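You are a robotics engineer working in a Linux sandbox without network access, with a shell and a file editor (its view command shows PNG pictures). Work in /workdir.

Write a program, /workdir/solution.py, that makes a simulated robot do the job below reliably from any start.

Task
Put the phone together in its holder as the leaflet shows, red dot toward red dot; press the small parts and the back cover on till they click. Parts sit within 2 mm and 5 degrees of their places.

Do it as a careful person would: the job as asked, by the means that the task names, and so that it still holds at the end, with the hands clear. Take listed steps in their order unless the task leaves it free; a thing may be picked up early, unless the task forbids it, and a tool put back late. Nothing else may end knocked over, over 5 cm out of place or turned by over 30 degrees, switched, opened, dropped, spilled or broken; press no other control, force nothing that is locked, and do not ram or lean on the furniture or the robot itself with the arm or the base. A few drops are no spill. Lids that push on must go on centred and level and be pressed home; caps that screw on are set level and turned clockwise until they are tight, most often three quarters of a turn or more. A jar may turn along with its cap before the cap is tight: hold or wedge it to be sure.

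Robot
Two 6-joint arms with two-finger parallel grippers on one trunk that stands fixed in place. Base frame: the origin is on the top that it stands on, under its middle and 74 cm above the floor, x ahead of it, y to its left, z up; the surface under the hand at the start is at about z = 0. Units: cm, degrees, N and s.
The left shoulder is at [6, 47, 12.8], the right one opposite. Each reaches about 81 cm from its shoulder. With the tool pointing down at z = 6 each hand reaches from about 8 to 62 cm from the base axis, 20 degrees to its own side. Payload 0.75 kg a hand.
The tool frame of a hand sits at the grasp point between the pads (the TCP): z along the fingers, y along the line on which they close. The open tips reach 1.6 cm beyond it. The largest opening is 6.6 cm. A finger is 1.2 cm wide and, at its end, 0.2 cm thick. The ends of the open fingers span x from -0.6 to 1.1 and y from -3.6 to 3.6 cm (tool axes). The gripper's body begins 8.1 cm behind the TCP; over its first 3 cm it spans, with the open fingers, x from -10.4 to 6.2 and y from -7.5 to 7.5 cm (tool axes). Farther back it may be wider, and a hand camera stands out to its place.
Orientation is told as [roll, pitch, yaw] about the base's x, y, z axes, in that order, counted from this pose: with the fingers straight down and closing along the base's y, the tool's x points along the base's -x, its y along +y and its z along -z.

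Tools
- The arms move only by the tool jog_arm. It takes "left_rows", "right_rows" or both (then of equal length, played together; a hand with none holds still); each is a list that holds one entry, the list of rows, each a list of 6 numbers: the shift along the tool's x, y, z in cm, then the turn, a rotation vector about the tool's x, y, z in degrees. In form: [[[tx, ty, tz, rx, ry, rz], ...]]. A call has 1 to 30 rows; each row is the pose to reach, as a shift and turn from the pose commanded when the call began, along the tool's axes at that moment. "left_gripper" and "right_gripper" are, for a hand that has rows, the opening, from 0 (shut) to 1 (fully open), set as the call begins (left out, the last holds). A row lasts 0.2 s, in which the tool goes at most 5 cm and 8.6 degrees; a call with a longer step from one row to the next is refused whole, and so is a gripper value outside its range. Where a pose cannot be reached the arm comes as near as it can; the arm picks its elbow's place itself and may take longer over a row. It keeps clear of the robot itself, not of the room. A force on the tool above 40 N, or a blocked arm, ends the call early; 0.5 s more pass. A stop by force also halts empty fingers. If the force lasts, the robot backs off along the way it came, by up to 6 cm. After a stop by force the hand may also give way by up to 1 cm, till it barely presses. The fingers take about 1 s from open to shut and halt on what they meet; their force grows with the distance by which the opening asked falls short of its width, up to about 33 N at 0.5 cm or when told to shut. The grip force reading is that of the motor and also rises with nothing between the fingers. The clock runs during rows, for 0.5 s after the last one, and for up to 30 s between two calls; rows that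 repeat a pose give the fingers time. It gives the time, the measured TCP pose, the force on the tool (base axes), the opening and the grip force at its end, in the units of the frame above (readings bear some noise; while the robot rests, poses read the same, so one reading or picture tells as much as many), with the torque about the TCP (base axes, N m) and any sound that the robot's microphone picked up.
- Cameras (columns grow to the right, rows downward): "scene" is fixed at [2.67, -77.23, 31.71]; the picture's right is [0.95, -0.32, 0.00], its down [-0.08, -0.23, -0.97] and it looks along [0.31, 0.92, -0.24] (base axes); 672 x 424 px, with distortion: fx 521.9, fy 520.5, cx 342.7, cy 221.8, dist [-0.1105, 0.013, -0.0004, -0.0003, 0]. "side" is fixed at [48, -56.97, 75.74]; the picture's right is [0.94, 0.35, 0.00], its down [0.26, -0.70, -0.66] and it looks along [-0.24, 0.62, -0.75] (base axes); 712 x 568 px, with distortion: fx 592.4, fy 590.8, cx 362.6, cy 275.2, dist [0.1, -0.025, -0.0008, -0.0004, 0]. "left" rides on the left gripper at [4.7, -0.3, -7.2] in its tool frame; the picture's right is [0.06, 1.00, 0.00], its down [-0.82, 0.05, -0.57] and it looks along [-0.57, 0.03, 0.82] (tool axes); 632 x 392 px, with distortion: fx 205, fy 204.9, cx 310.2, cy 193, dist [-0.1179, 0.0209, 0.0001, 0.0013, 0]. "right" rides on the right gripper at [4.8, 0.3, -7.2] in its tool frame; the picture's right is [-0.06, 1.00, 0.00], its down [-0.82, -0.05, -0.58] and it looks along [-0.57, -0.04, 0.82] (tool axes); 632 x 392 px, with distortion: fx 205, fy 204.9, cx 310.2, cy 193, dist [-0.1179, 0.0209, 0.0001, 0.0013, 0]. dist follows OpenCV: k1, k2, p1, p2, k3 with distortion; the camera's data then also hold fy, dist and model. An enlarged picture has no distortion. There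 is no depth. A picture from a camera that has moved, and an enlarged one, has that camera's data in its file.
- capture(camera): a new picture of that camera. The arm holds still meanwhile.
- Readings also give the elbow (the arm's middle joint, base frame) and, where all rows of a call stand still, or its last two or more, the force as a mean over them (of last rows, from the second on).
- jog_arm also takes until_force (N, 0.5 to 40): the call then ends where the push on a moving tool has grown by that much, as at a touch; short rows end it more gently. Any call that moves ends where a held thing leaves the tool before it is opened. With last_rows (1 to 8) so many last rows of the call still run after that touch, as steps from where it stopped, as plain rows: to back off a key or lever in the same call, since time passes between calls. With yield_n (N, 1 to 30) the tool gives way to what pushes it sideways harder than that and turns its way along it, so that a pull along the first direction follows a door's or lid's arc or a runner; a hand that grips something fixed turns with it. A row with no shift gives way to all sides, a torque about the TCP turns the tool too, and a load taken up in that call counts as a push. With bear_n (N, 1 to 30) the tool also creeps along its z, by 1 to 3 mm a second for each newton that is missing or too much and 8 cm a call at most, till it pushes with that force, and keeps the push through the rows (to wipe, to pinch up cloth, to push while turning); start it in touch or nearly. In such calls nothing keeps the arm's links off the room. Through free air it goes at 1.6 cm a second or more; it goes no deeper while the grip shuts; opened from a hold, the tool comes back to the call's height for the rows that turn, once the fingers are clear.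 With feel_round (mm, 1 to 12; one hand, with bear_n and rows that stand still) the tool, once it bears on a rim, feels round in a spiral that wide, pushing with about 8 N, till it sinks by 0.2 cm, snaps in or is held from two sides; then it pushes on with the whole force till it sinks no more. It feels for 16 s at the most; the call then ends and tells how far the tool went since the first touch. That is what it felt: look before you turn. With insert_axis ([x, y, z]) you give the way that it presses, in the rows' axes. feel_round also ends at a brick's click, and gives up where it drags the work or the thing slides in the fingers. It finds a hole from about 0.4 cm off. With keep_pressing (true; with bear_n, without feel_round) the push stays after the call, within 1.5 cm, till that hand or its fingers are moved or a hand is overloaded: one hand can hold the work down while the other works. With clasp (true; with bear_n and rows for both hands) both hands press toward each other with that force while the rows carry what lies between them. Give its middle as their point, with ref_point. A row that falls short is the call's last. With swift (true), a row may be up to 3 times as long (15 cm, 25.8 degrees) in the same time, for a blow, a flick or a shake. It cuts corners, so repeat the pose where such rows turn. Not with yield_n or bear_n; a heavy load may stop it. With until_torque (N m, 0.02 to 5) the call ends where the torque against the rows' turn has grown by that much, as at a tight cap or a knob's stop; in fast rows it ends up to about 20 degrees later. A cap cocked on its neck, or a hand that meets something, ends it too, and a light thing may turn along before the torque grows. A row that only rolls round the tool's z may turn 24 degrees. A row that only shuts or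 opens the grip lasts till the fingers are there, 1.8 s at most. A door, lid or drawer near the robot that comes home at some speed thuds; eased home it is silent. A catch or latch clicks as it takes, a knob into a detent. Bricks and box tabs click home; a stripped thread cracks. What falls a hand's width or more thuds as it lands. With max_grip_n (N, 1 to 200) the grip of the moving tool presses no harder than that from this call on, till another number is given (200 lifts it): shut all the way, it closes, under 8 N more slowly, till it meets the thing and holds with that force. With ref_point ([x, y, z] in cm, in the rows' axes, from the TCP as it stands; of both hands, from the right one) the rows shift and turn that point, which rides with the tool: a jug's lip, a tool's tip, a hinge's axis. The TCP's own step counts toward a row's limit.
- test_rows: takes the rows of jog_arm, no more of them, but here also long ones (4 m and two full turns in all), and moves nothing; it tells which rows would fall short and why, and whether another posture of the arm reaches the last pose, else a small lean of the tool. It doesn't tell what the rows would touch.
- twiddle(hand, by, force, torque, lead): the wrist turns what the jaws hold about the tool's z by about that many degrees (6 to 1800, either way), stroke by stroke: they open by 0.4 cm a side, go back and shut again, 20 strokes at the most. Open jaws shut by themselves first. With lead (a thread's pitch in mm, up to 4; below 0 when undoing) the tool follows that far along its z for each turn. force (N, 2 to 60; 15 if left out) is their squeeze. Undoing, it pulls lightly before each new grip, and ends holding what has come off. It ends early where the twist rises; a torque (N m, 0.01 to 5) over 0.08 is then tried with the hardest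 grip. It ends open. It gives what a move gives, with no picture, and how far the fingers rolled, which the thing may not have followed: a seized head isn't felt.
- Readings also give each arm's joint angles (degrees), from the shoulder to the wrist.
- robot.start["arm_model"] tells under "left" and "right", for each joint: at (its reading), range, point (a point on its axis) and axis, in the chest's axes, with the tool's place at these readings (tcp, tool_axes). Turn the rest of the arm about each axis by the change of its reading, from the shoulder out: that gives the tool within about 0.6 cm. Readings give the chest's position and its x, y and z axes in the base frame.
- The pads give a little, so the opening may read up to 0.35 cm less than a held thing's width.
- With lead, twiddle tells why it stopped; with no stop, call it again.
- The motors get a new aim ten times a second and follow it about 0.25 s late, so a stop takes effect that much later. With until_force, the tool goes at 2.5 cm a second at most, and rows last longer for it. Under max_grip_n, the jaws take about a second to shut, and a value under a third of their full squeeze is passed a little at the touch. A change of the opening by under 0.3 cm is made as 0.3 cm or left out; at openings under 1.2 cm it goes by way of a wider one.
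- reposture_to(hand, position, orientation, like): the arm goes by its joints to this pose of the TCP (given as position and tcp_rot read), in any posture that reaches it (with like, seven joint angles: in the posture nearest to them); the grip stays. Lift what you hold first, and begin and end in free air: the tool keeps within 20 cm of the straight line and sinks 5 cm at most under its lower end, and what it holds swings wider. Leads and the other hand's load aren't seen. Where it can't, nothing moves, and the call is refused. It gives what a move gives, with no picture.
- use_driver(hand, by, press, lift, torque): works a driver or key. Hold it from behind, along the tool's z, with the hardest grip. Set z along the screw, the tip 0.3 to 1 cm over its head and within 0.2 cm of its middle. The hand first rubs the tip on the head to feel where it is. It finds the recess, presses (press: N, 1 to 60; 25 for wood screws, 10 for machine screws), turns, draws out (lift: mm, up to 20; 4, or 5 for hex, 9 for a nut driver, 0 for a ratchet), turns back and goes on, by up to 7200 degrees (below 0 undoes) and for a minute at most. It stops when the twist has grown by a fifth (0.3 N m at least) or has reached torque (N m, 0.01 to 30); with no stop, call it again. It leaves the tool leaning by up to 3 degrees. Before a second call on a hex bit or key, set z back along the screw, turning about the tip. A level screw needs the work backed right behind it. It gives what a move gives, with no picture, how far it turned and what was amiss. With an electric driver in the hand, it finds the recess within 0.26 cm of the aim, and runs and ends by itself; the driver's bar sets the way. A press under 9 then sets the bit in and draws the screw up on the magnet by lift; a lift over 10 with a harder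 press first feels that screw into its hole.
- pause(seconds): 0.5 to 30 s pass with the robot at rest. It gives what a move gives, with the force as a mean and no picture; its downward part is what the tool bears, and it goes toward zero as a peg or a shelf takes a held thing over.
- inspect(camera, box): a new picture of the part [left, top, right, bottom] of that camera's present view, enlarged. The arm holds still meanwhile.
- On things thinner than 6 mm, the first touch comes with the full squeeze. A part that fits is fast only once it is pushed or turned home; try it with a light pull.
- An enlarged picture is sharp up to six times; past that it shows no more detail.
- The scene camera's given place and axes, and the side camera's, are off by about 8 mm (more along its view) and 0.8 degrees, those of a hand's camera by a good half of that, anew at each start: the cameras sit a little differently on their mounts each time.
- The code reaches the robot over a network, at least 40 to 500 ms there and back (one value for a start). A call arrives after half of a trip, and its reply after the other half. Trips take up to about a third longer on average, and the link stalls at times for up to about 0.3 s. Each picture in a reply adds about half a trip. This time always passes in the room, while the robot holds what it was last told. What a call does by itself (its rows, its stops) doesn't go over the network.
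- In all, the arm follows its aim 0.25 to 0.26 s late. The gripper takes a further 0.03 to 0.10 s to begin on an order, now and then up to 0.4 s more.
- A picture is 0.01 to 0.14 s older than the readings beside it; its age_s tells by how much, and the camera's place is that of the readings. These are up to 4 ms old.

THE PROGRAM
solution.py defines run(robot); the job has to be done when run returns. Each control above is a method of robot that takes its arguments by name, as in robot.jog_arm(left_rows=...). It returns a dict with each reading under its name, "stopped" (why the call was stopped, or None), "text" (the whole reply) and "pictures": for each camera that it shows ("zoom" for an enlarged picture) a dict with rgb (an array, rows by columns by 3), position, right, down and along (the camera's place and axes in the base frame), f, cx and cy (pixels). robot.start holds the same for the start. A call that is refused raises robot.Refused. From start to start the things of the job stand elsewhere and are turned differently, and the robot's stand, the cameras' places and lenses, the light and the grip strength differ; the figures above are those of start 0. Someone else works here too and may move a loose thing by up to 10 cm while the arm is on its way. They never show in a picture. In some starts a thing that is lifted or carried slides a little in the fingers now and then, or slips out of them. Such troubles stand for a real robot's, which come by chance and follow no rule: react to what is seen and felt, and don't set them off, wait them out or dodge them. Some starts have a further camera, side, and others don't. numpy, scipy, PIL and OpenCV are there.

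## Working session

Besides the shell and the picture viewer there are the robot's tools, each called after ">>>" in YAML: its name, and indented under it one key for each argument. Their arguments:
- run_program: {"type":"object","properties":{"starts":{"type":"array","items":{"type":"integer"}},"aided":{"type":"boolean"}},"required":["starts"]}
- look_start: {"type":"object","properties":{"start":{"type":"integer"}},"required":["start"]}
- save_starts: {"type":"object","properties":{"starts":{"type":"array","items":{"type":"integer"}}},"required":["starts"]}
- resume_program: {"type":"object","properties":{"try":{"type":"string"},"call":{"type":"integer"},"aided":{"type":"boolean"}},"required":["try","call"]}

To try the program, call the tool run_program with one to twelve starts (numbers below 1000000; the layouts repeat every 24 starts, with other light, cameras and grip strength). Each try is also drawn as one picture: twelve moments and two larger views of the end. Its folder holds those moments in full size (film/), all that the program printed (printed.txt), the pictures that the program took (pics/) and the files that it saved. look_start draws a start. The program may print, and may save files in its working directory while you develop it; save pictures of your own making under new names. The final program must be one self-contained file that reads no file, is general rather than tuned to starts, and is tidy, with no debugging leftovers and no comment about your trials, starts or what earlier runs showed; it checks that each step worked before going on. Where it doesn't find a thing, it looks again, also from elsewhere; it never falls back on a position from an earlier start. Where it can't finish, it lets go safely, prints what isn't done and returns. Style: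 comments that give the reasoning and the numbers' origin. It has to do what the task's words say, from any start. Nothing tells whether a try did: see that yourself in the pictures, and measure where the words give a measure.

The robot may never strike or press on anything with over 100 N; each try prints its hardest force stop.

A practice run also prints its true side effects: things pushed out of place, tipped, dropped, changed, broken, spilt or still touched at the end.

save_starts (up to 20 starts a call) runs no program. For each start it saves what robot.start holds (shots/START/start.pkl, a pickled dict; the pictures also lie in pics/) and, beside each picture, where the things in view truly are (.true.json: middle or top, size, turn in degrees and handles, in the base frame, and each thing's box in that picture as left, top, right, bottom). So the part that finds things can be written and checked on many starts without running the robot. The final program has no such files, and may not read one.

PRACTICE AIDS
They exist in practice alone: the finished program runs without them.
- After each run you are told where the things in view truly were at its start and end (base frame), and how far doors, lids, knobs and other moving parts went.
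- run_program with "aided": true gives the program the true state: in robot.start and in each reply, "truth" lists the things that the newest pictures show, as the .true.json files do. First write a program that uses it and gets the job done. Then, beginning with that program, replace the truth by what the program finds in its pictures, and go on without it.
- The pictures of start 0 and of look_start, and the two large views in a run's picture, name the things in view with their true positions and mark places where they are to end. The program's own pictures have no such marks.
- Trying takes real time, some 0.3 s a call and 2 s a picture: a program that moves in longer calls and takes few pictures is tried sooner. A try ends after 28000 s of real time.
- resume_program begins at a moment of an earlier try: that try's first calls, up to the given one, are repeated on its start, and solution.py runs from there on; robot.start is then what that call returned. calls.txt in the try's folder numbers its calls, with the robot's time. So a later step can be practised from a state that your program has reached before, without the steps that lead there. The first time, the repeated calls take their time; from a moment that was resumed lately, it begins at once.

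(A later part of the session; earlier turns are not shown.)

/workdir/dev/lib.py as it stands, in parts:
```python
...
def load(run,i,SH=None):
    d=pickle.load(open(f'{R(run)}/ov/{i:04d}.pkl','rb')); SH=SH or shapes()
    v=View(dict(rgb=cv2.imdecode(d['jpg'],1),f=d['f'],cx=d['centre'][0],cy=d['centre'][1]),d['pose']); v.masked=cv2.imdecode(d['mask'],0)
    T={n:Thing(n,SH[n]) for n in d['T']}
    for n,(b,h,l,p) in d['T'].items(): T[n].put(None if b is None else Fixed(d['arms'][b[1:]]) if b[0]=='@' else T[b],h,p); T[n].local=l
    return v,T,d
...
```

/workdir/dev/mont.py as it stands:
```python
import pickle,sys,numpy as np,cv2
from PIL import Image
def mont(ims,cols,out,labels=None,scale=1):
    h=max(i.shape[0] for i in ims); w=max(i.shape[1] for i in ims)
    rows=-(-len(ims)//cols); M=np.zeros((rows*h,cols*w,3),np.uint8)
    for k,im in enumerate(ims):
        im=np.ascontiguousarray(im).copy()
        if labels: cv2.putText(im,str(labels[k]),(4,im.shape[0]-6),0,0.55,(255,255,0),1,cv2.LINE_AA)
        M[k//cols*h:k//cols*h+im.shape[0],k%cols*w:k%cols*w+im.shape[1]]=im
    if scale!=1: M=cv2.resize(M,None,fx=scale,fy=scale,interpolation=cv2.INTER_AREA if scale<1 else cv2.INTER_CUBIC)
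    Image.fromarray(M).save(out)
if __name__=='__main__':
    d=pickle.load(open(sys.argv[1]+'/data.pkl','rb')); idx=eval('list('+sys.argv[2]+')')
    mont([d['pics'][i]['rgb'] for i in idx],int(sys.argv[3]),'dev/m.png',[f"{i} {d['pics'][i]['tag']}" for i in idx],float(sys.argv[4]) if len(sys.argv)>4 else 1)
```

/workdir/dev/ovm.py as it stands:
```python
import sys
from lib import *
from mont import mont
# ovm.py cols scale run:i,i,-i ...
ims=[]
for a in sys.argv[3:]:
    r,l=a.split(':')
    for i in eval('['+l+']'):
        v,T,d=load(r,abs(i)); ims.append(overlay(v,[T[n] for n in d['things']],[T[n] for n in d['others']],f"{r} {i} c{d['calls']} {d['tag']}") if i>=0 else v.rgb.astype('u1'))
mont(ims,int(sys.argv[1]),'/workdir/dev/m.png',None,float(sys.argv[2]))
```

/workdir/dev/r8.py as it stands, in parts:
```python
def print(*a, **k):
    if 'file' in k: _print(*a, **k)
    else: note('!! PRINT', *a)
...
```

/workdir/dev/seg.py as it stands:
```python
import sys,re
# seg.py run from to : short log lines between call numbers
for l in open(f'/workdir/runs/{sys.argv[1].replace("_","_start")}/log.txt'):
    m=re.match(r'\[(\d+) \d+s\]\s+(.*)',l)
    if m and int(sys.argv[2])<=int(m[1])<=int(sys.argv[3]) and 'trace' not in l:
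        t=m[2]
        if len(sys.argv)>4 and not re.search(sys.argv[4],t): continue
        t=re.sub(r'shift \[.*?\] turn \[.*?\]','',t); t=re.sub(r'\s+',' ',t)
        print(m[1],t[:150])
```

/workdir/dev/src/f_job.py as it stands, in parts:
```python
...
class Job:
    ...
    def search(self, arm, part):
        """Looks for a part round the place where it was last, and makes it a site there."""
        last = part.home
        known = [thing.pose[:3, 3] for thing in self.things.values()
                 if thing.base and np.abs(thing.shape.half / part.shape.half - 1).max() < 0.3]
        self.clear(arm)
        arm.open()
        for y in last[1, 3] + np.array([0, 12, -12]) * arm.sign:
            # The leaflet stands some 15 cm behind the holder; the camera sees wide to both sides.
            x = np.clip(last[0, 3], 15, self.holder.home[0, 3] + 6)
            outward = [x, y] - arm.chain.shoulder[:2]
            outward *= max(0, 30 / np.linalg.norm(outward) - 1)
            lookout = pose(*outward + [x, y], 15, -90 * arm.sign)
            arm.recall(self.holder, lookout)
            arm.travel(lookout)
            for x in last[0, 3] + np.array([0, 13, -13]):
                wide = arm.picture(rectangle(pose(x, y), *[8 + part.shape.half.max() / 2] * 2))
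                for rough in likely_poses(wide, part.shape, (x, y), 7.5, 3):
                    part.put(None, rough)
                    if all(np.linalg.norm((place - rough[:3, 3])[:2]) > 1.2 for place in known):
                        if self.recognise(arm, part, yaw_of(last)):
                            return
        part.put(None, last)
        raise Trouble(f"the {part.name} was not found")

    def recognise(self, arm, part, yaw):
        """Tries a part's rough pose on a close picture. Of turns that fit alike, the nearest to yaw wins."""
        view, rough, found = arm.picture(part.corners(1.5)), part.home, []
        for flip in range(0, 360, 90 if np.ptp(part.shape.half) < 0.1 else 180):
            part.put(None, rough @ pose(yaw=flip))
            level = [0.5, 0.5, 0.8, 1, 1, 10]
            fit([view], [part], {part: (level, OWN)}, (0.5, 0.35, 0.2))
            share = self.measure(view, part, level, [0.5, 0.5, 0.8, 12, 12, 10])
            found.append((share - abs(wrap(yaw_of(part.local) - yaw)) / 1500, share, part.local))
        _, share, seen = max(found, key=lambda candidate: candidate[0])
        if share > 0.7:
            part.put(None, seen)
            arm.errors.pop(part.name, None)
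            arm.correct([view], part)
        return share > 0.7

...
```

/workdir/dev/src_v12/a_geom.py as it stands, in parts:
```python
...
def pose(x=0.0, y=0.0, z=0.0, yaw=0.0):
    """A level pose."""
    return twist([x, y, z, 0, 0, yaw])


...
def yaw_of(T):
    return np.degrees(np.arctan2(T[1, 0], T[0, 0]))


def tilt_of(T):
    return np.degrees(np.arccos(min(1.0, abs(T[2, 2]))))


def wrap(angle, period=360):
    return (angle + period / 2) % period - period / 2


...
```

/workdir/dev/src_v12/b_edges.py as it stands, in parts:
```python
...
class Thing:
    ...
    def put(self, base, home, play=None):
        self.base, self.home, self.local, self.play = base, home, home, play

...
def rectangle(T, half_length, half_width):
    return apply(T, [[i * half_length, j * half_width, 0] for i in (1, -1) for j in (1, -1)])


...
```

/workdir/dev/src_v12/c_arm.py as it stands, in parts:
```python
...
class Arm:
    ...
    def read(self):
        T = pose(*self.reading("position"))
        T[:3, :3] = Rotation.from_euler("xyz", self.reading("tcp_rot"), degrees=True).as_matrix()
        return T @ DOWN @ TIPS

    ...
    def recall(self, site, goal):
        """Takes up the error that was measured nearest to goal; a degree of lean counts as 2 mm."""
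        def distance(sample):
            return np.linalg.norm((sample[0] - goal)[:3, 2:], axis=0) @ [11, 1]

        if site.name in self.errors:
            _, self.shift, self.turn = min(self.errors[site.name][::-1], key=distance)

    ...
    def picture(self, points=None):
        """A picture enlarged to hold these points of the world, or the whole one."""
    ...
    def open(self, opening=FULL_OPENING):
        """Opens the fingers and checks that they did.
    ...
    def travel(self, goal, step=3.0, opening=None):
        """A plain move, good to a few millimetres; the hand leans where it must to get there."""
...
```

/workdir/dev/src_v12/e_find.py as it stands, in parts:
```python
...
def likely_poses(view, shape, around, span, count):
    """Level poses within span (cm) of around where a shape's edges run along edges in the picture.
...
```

View /workdir/dev/m.png

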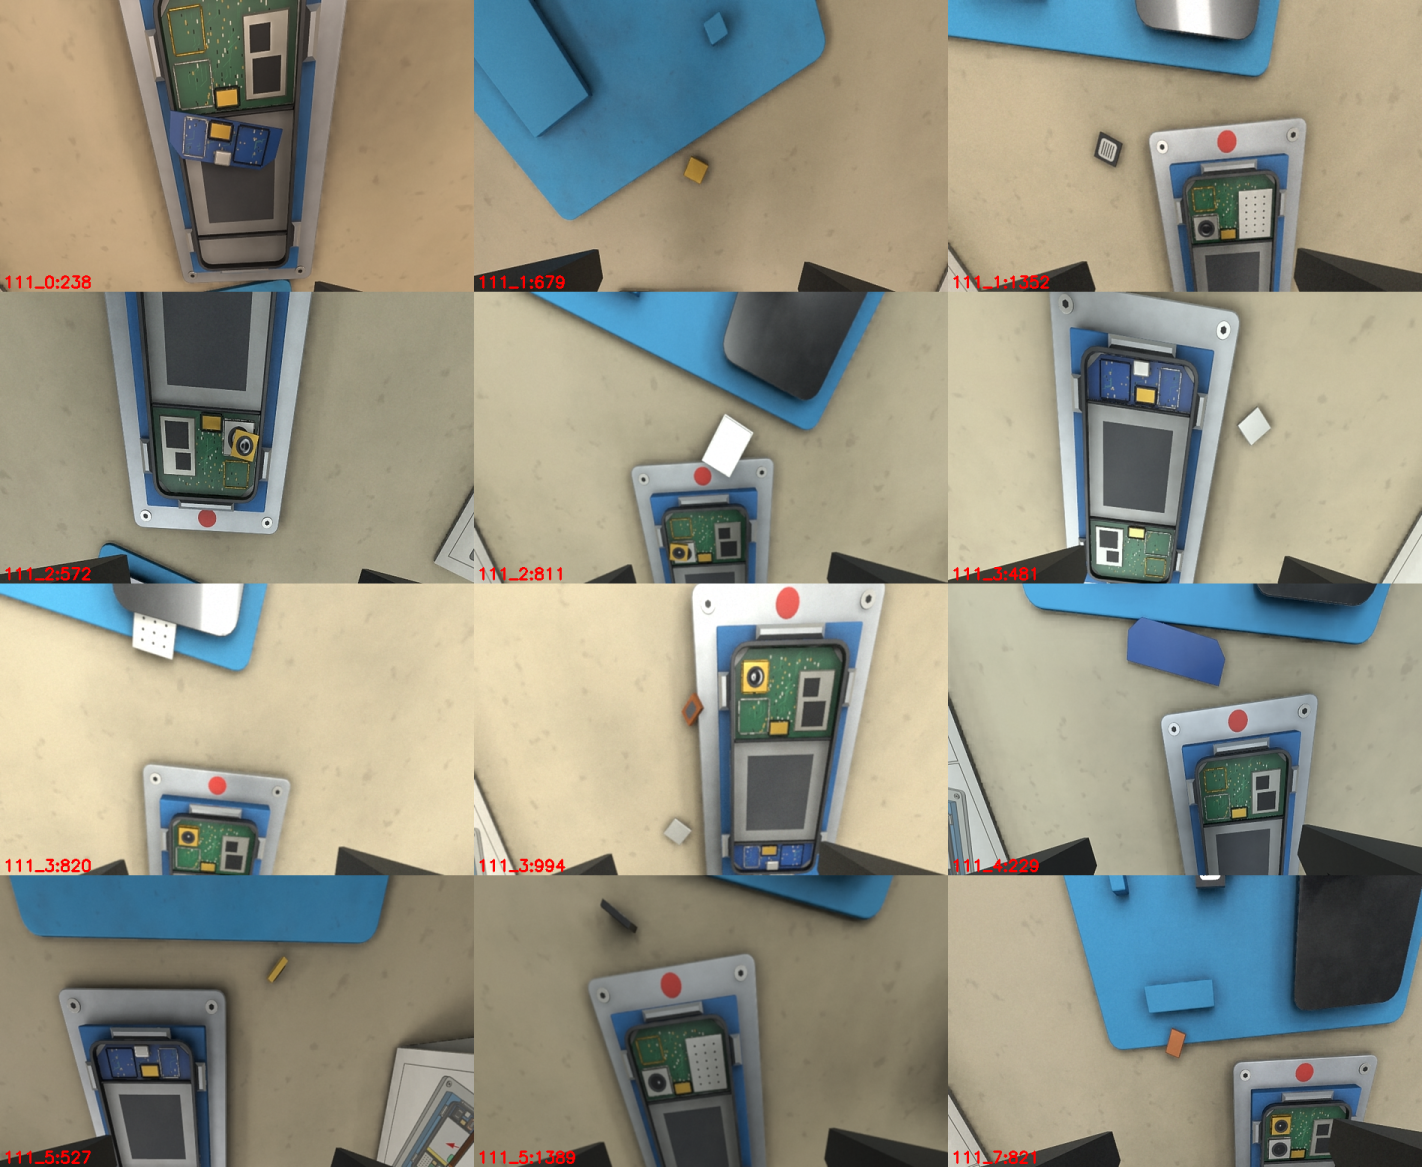

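```bash
cd /workdir/dev; python3 seg.py 111_1 1349 1412 | cut -c1-140; python3 seg.py 111_0 241 290| cut -c1-140; python3 ovm.py 3 0.7 111_1:855,858,859,860,861,863
```

```text
1349 grip () {} 0.0 9.6
1349 FORCED DROP loudspeaker 0.52 [31.38 -7.09 5.86]
1349 !! PRINT Trying again, since forced drop.
1350 == checkpoint 1350 search loudspeaker cpu 76
1351 grip () {} 6.6 0.1
1355 measure loudspeaker in hand 854 share 0.76 off [-0.13 0.16 0.55 -0.2 0.02 0.65] local [37.16 -9.83 0.75]
1355 measure loudspeaker in hand 855 share 0.81 off [ 0.28 0.12 0.77 -6.04 -11.42 2.76] local [37.07 -9.76 0.97]
1355 measure loudspeaker in hand 856 share 0.76 off [ 0.13 -0.16 0.55 0.2 -0.02 0.65] local [37.16 -9.83 0.75]
1355 measure loudspeaker in hand 857 share 0.81 off [-0.28 -0.12 0.77 6.04 11.42 2.76] local [37.07 -9.76 0.97]
1355 == checkpoint 1355 pick loudspeaker cpu 76
1359 locate right loudspeaker True 858 share 0.64 
1362 look right loudspeaker 859 share 0.71 z 2.92
1364 settle True 2 calls [0.1 0.15] {} z 1.78 miss [-0.01 0.05 0.03] [-0.1 -0. 0.2] F [0.1, 0.0, 0.2]
1366 look right loudspeaker 860 share 0.62 z 1.81
1368 settle True 2 calls [0.1 0.08] {} z 1.44 miss [ 0.06 -0.03 -0.04] [0. 0.1 0.1] F [-1.9, -2.1, -0.7]
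1373 settle True 5 calls [0.1 0.06] {'lane': 0.12} z 0.99 miss [-0. -0.06 0.05] [ 0.1 -0.2 0.1] F [0.5, -1.5, 0.9]
1374 grip (7,) {} 0.0 9.2
1374 !! PRINT Trying again, since the loudspeaker was not caught squarely.
1376 == checkpoint 1376 search loudspeaker cpu 77
1377 grip () {} 6.6 0.0
1381 measure loudspeaker in hand 861 share 0.94 off [-0.04 -0. -0.23 -0. -0.03 -0.77] local [37.4 -9.48 -0.03]
1381 measure loudspeaker in hand 862 share 0.94 off [-0.15 -0.09 0.6 11.76 23.5 2.25] local [37.21 -9.53 0.8 ]
1381 measure loudspeaker in hand 863 share 0.94 off [ 0.04 0. -0.23 0. 0.03 -0.77] local [37.4 -9.48 -0.03]
1381 measure loudspeaker in hand 864 share 0.94 off [ 0.15 0.09 0.6 -11.76 -23.5 2.25] local [37.21 -9.53 0.8 ]
1381 == checkpoint 1381 pick loudspeaker cpu 77
1385 locate right loudspeaker True 865 share 0.72 
1388 look right loudspeaker 866 share 0.44 z 2.35
1391 settle True 3 calls [0.1 0.15] {} z 1.54 miss [ 0.05 -0.07 -0.03] [-0.1 0.1 0.2] F [0.8, -0.2, 0.7]
1393 look right loudspeaker 867 share 0.44 z 1.53
1393 !! PRINT Trying again, since the loudspeaker is not where it was.
1395 == checkpoint 1395 search loudspeaker cpu 77
1396 grip () {} 6.6 0.0
1400 measure loudspeaker in hand 868 share 0.98 off [-0.06 -0.05 -0.22 0. -0.05 -0.8 ] local [37.43 -9.46 -0.02]
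1400 measure loudspeaker in hand 869 share 0.97 off [-0.2 -0.06 0.6 11.14 23.28 2.13] local [37.25 -9.49 0.8 ]
1400 measure loudspeaker in hand 870 share 0.98 off [ 0.06 0.05 -0.22 -0. 0.05 -0.8 ] local [37.43 -9.46 -0.02]
1400 measure loudspeaker in hand 871 share 0.97 off [ 0.2 0.06 0.6 -11.14 -23.28 2.13] local [37.25 -9.49 0.8 ]
1400 == checkpoint 1400 pick loudspeaker cpu 78
1404 locate right loudspeaker True 872 share 0.66 
1407 look right loudspeaker 873 share 0.52 z 2.47
1409 settle True 2 calls [0.1 0.15] {} z 1.55 miss [ 0.04 -0.08 -0.12] [ 0.2 0.2 -0. ] F [-1.2, -0.8, -0.2]
1411 look right loudspeaker 874 share 0.39 z 1.40
1411 !! PRINT Trying again, since the loudspeaker is not where it was.
241 measure charging board in hand 45 share 0.86 off [ 0.05 0.11 0.28 1.3 -0.14 1.72] local [29.58 8.09 2.98]
241 measure charging board in hand 46 share 0.38 off [ 0.21 -0.02 -0.9 -0.02 0.34 2.09] local [29.55 8.36 1.8 ]
241 == checkpoint 241 pick charging board cpu 7
245 locate right charging board True 47 share 0.30 
248 look right charging board 48 share 0.80 z 4.77
250 settle True 2 calls [0.1 0.15] {} z 3.74 miss [ 0.05 -0.06 0.13] [ 0.1 0. -0.1] F [-0.2, -2.3, -0.3]
252 look right charging board 49 share 0.75 z 3.85
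257 settle True 5 calls [0.1 0.08] {} z 3.39 miss [ 0.04 -0.06 0.03] [-0.1 0.1 -0. ] F [-0.2, -0.2, 1.2]
279 settle False 22 calls [0.1 0.06] {'lane': 0.12} z 2.92 miss [ 0.09 -0.04 0.26] [ 0.2 0. -0.1] F [0.3, 0.0, 3.1]
280 grip (15,) {} 5.17 16.2
280 !! PRINT Trying again, since the charging board was not caught squarely.
282 grip (5.97,) {} 5.93 0.1
283 == checkpoint 283 search charging board cpu 7
284 grip () {} 6.54 0.0
288 measure charging board in hand 50 share 0.94 off [ 0.06 0.05 0.25 6.09 -0.99 -0.06] local [29.13 8.03 2.95]
288 measure charging board in hand 51 share 0.39 off [ 0.29 -0.04 -1.12 -0.07 0.11 1.97] local [29.17 8.37 1.58]
288 == checkpoint 288 pick charging board cpu 9
288 !! PRINT Trying again, since the right arm cannot reach [29. 15. 3.].
289 == checkpoint 289 search charging board cpu 9
290 grip () {} 6.54 0.0
```

View /workdir/dev/m.png

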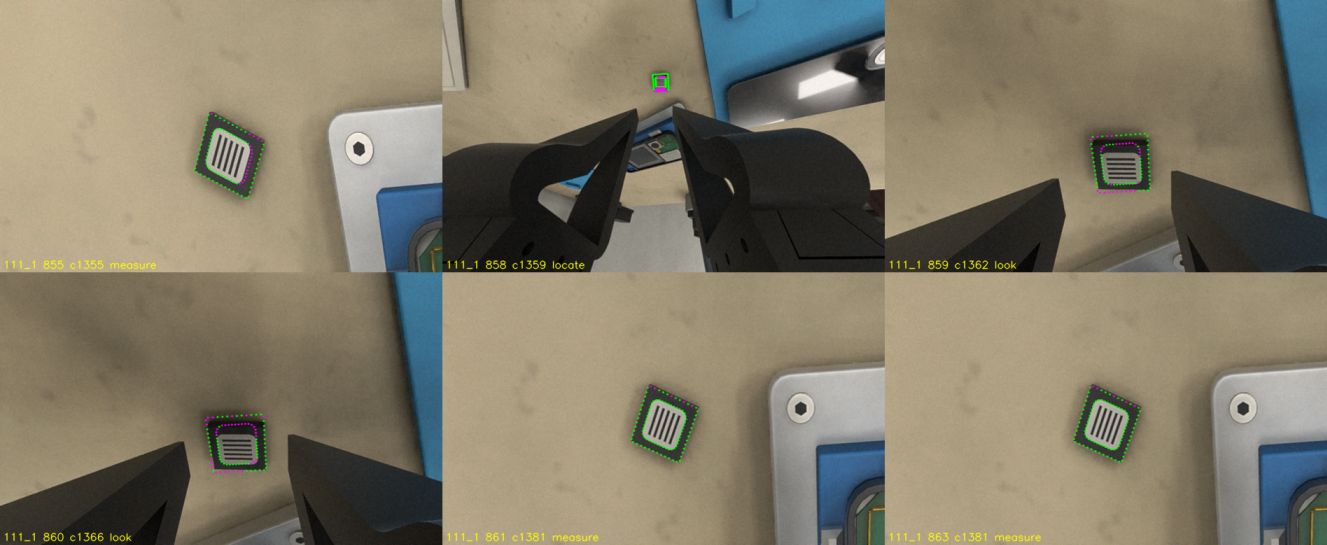

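```bash
cd /workdir/dev; python3 - <<'E'
p='src/f_job.py'; s=open(p).read()
old=s[s.index("        for y in last[1, 3] + np.array([0, 12, -12]) * arm.sign:"):s.index("        part.put(None, last)\n")]
new='''        # The leaflet, with its drawings of the parts, stands over 20 cm behind the holder's middle.
        # The hand keeps well before it; the camera sees wide to both sides.
        leaflet = self.holder.home[0, 3] + 20
        for y in last[1, 3] + np.array([0, 12, -12]) * arm.sign:
            x = np.clip(last[0, 3], 15, leaflet - 14)
            outward = [x, y] - arm.chain.shoulder[:2]
            outward *= max(0, 30 / np.linalg.norm(outward) - 1)
            lookout = pose(*outward + [x, y], 15, -90 * arm.sign)
            arm.recall(self.holder, lookout)
            arm.travel(lookout)
            for x in last[0, 3] + np.array([0, 13, -13]):
                wide = arm.picture(rectangle(pose(x, y), *[8 + part.shape.half.max() / 2] * 2))
                for rough in likely_poses(wide, part.shape, (x, y), 7.5, 3):
                    part.put(None, rough)
                    taken = any(np.linalg.norm((place - rough[:3, 3])[:2]) < 1.2 for place in known)
                    if rough[0, 3] < leaflet and not taken and self.recognise(arm, part, yaw_of(last)):
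                        return
'''
s=s.replace(old,new)
s=s.replace('''        """Tries a part's rough pose on a close picture. Of turns that fit alike, the nearest to yaw wins."""''','''        """Tries a part's rough pose on a close picture.

        Of poses that fit alike, the most level one wins, and then the one nearest to yaw.
        """''')
s=s.replace('''            found.append((share - abs(wrap(yaw_of(part.local) - yaw)) / 1500, share, part.local))''','''            doubt = tilt_of(part.local) / 200 + abs(wrap(yaw_of(part.local) - yaw)) / 1500
            found.append((share - doubt, share, part.local))''')
open(p,'w').write(s)
E
python3 - <<'E'
import glob,json,numpy as np
# leaflet position against the holder over the layouts
rows=[]
for d in sorted(glob.glob('/workdir/shots/*')):
    fs=glob.glob(d+'/pics/*.true.json')
    L=None
    for f in fs:
        j=json.load(open(f)); 
        for t in (j if isinstance(j,list) else j.get('things',[])):
            if 'leaflet' in str(t.get('name')): L=t
    if L: rows.append((d.split('/')[-1],L))
print(len(rows)); print(rows[0])
E
python3 -c "
import pickle; l=pickle.load(open('/workdir/dev/layouts.pkl','rb')); print(type(l)); k=list(l)[0] if isinstance(l,dict) else 0; print(str(l[k])[:600])"
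```

```text
24
('0', {'name': 'leaflet', 'centre': [62.0, 4.0, 13.3], 'size': [42.0, 19.3, 26.5], 'yaw': -87.0, 'tilt': 0, 'foot_top_z': [0.0, 26.5], 'box': [75, 177, 380, 402]})
<class 'dict'>
{'lboard': array([[ 0.190809  ,  0.98162718,  0.        , 33.2       ],
       [-0.98162718,  0.190809  ,  0.        , 30.4       ],
       [ 0.        ,  0.        ,  1.        ,  0.        ],
       [ 0.        ,  0.        ,  0.        ,  1.        ]]), 'rboard': array([[  0.10452846,   0.9945219 ,   0.        ,  30.3       ],
       [ -0.9945219 ,   0.10452846,   0.        , -21.4       ],
       [  0.        ,   0.        ,   1.        ,   0.        ],
       [  0.        ,   0.        ,   0.        ,   1.        ]]), 'holder': array([[ 5.04662240e-03,  9.99987266e-01,  1.70709070e-06,
  
```

```bash
cd /workdir/dev; python3 - <<'E'
import glob,json,numpy as np,pickle
l=pickle.load(open('/workdir/dev/layouts.pkl','rb'))
out=[]
for s in range(24):
    L=None;far=0
    for f in glob.glob(f'/workdir/shots/{s}/pics/*.true.json'):
        j=json.load(open(f))
        for t in (j if isinstance(j,list) else j.get('things',[])):
            if 'leaflet' in t['name']: L=t
            elif 'parts board' not in t['name']: far=max(far,t['centre'][0])
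    a=np.radians(L['yaw']+90); c=np.array(L['centre'][:2])
    near=min(c[0]+np.cos(a)*(-L['size'][1]/2)-np.sin(a)*k*L['size'][0]/2 for k in (1,-1))
    h=l[s]['holder'][0,3] if s in l else l[str(s)]['holder'][0,3]
    out.append((round(near-h,1),round(c[0]-L['size'][1]/2-h,1),round(far-h,1)))
print([tuple(map(float,o)) for o in out])
E
```

```text
[(22.5, 23.6, 10.4), (21.8, 23.2, 12.6), (17.9, 19.7, 9.1), (21.0, 21.3, 14.5), (15.1, 18.6, 6.5), (16.8, 19.3, 8.8), (16.7, 17.1, 9.0), (16.8, 17.9, 11.4), (21.2, 22.0, 13.5), (19.0, 20.8, 12.5), (10.0, 10.8, 8.0), (17.8, 19.6, 11.3), (21.2, 21.9, 10.9), (22.6, 22.6, 12.4), (18.9, 20.7, 12.7), (20.4, 21.8, 10.2), (18.5, 20.7, 9.6), (10.6, 12.7, 2.2), (16.8, 17.6, 7.1), (15.8, 19.3, 8.6), (20.0, 20.4, 10.7), (22.0, 22.3, 8.0), (21.6, 21.6, 10.1), (18.6, 21.5, 12.9)]
```

```bash
cd /workdir/dev; python3 - <<'E'
p='src/f_job.py'; s=open(p).read()
s=s.replace('''        # The leaflet, with its drawings of the parts, stands over 20 cm behind the holder's middle.
        # The hand keeps well before it; the camera sees wide to both sides.
        leaflet = self.holder.home[0, 3] + 20
''','''        # Behind the boards, some 16 cm from the holder's middle, stands the leaflet with its drawings
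        # of the parts. The hand keeps well before it; the camera sees wide to both sides.
        leaflet = self.holder.home[0, 3] + 16
''').replace("leaflet - 14)","leaflet - 10)")
open(p,'w').write(s)
E
python3 mk3.py; cp -r src src_v13; awk 'length>110' ../solution.py | wc -l; wc -l ../solution.py; python3 -m pyflakes ../solution.py 2>&1 | head; grep -n -i -E "start[s ]|trial|run [0-9]|debug|truth" ../solution.py | grep "#" | head
```

```text
0
1405 ../solution.py
python3.13: No module named pyflakes
```

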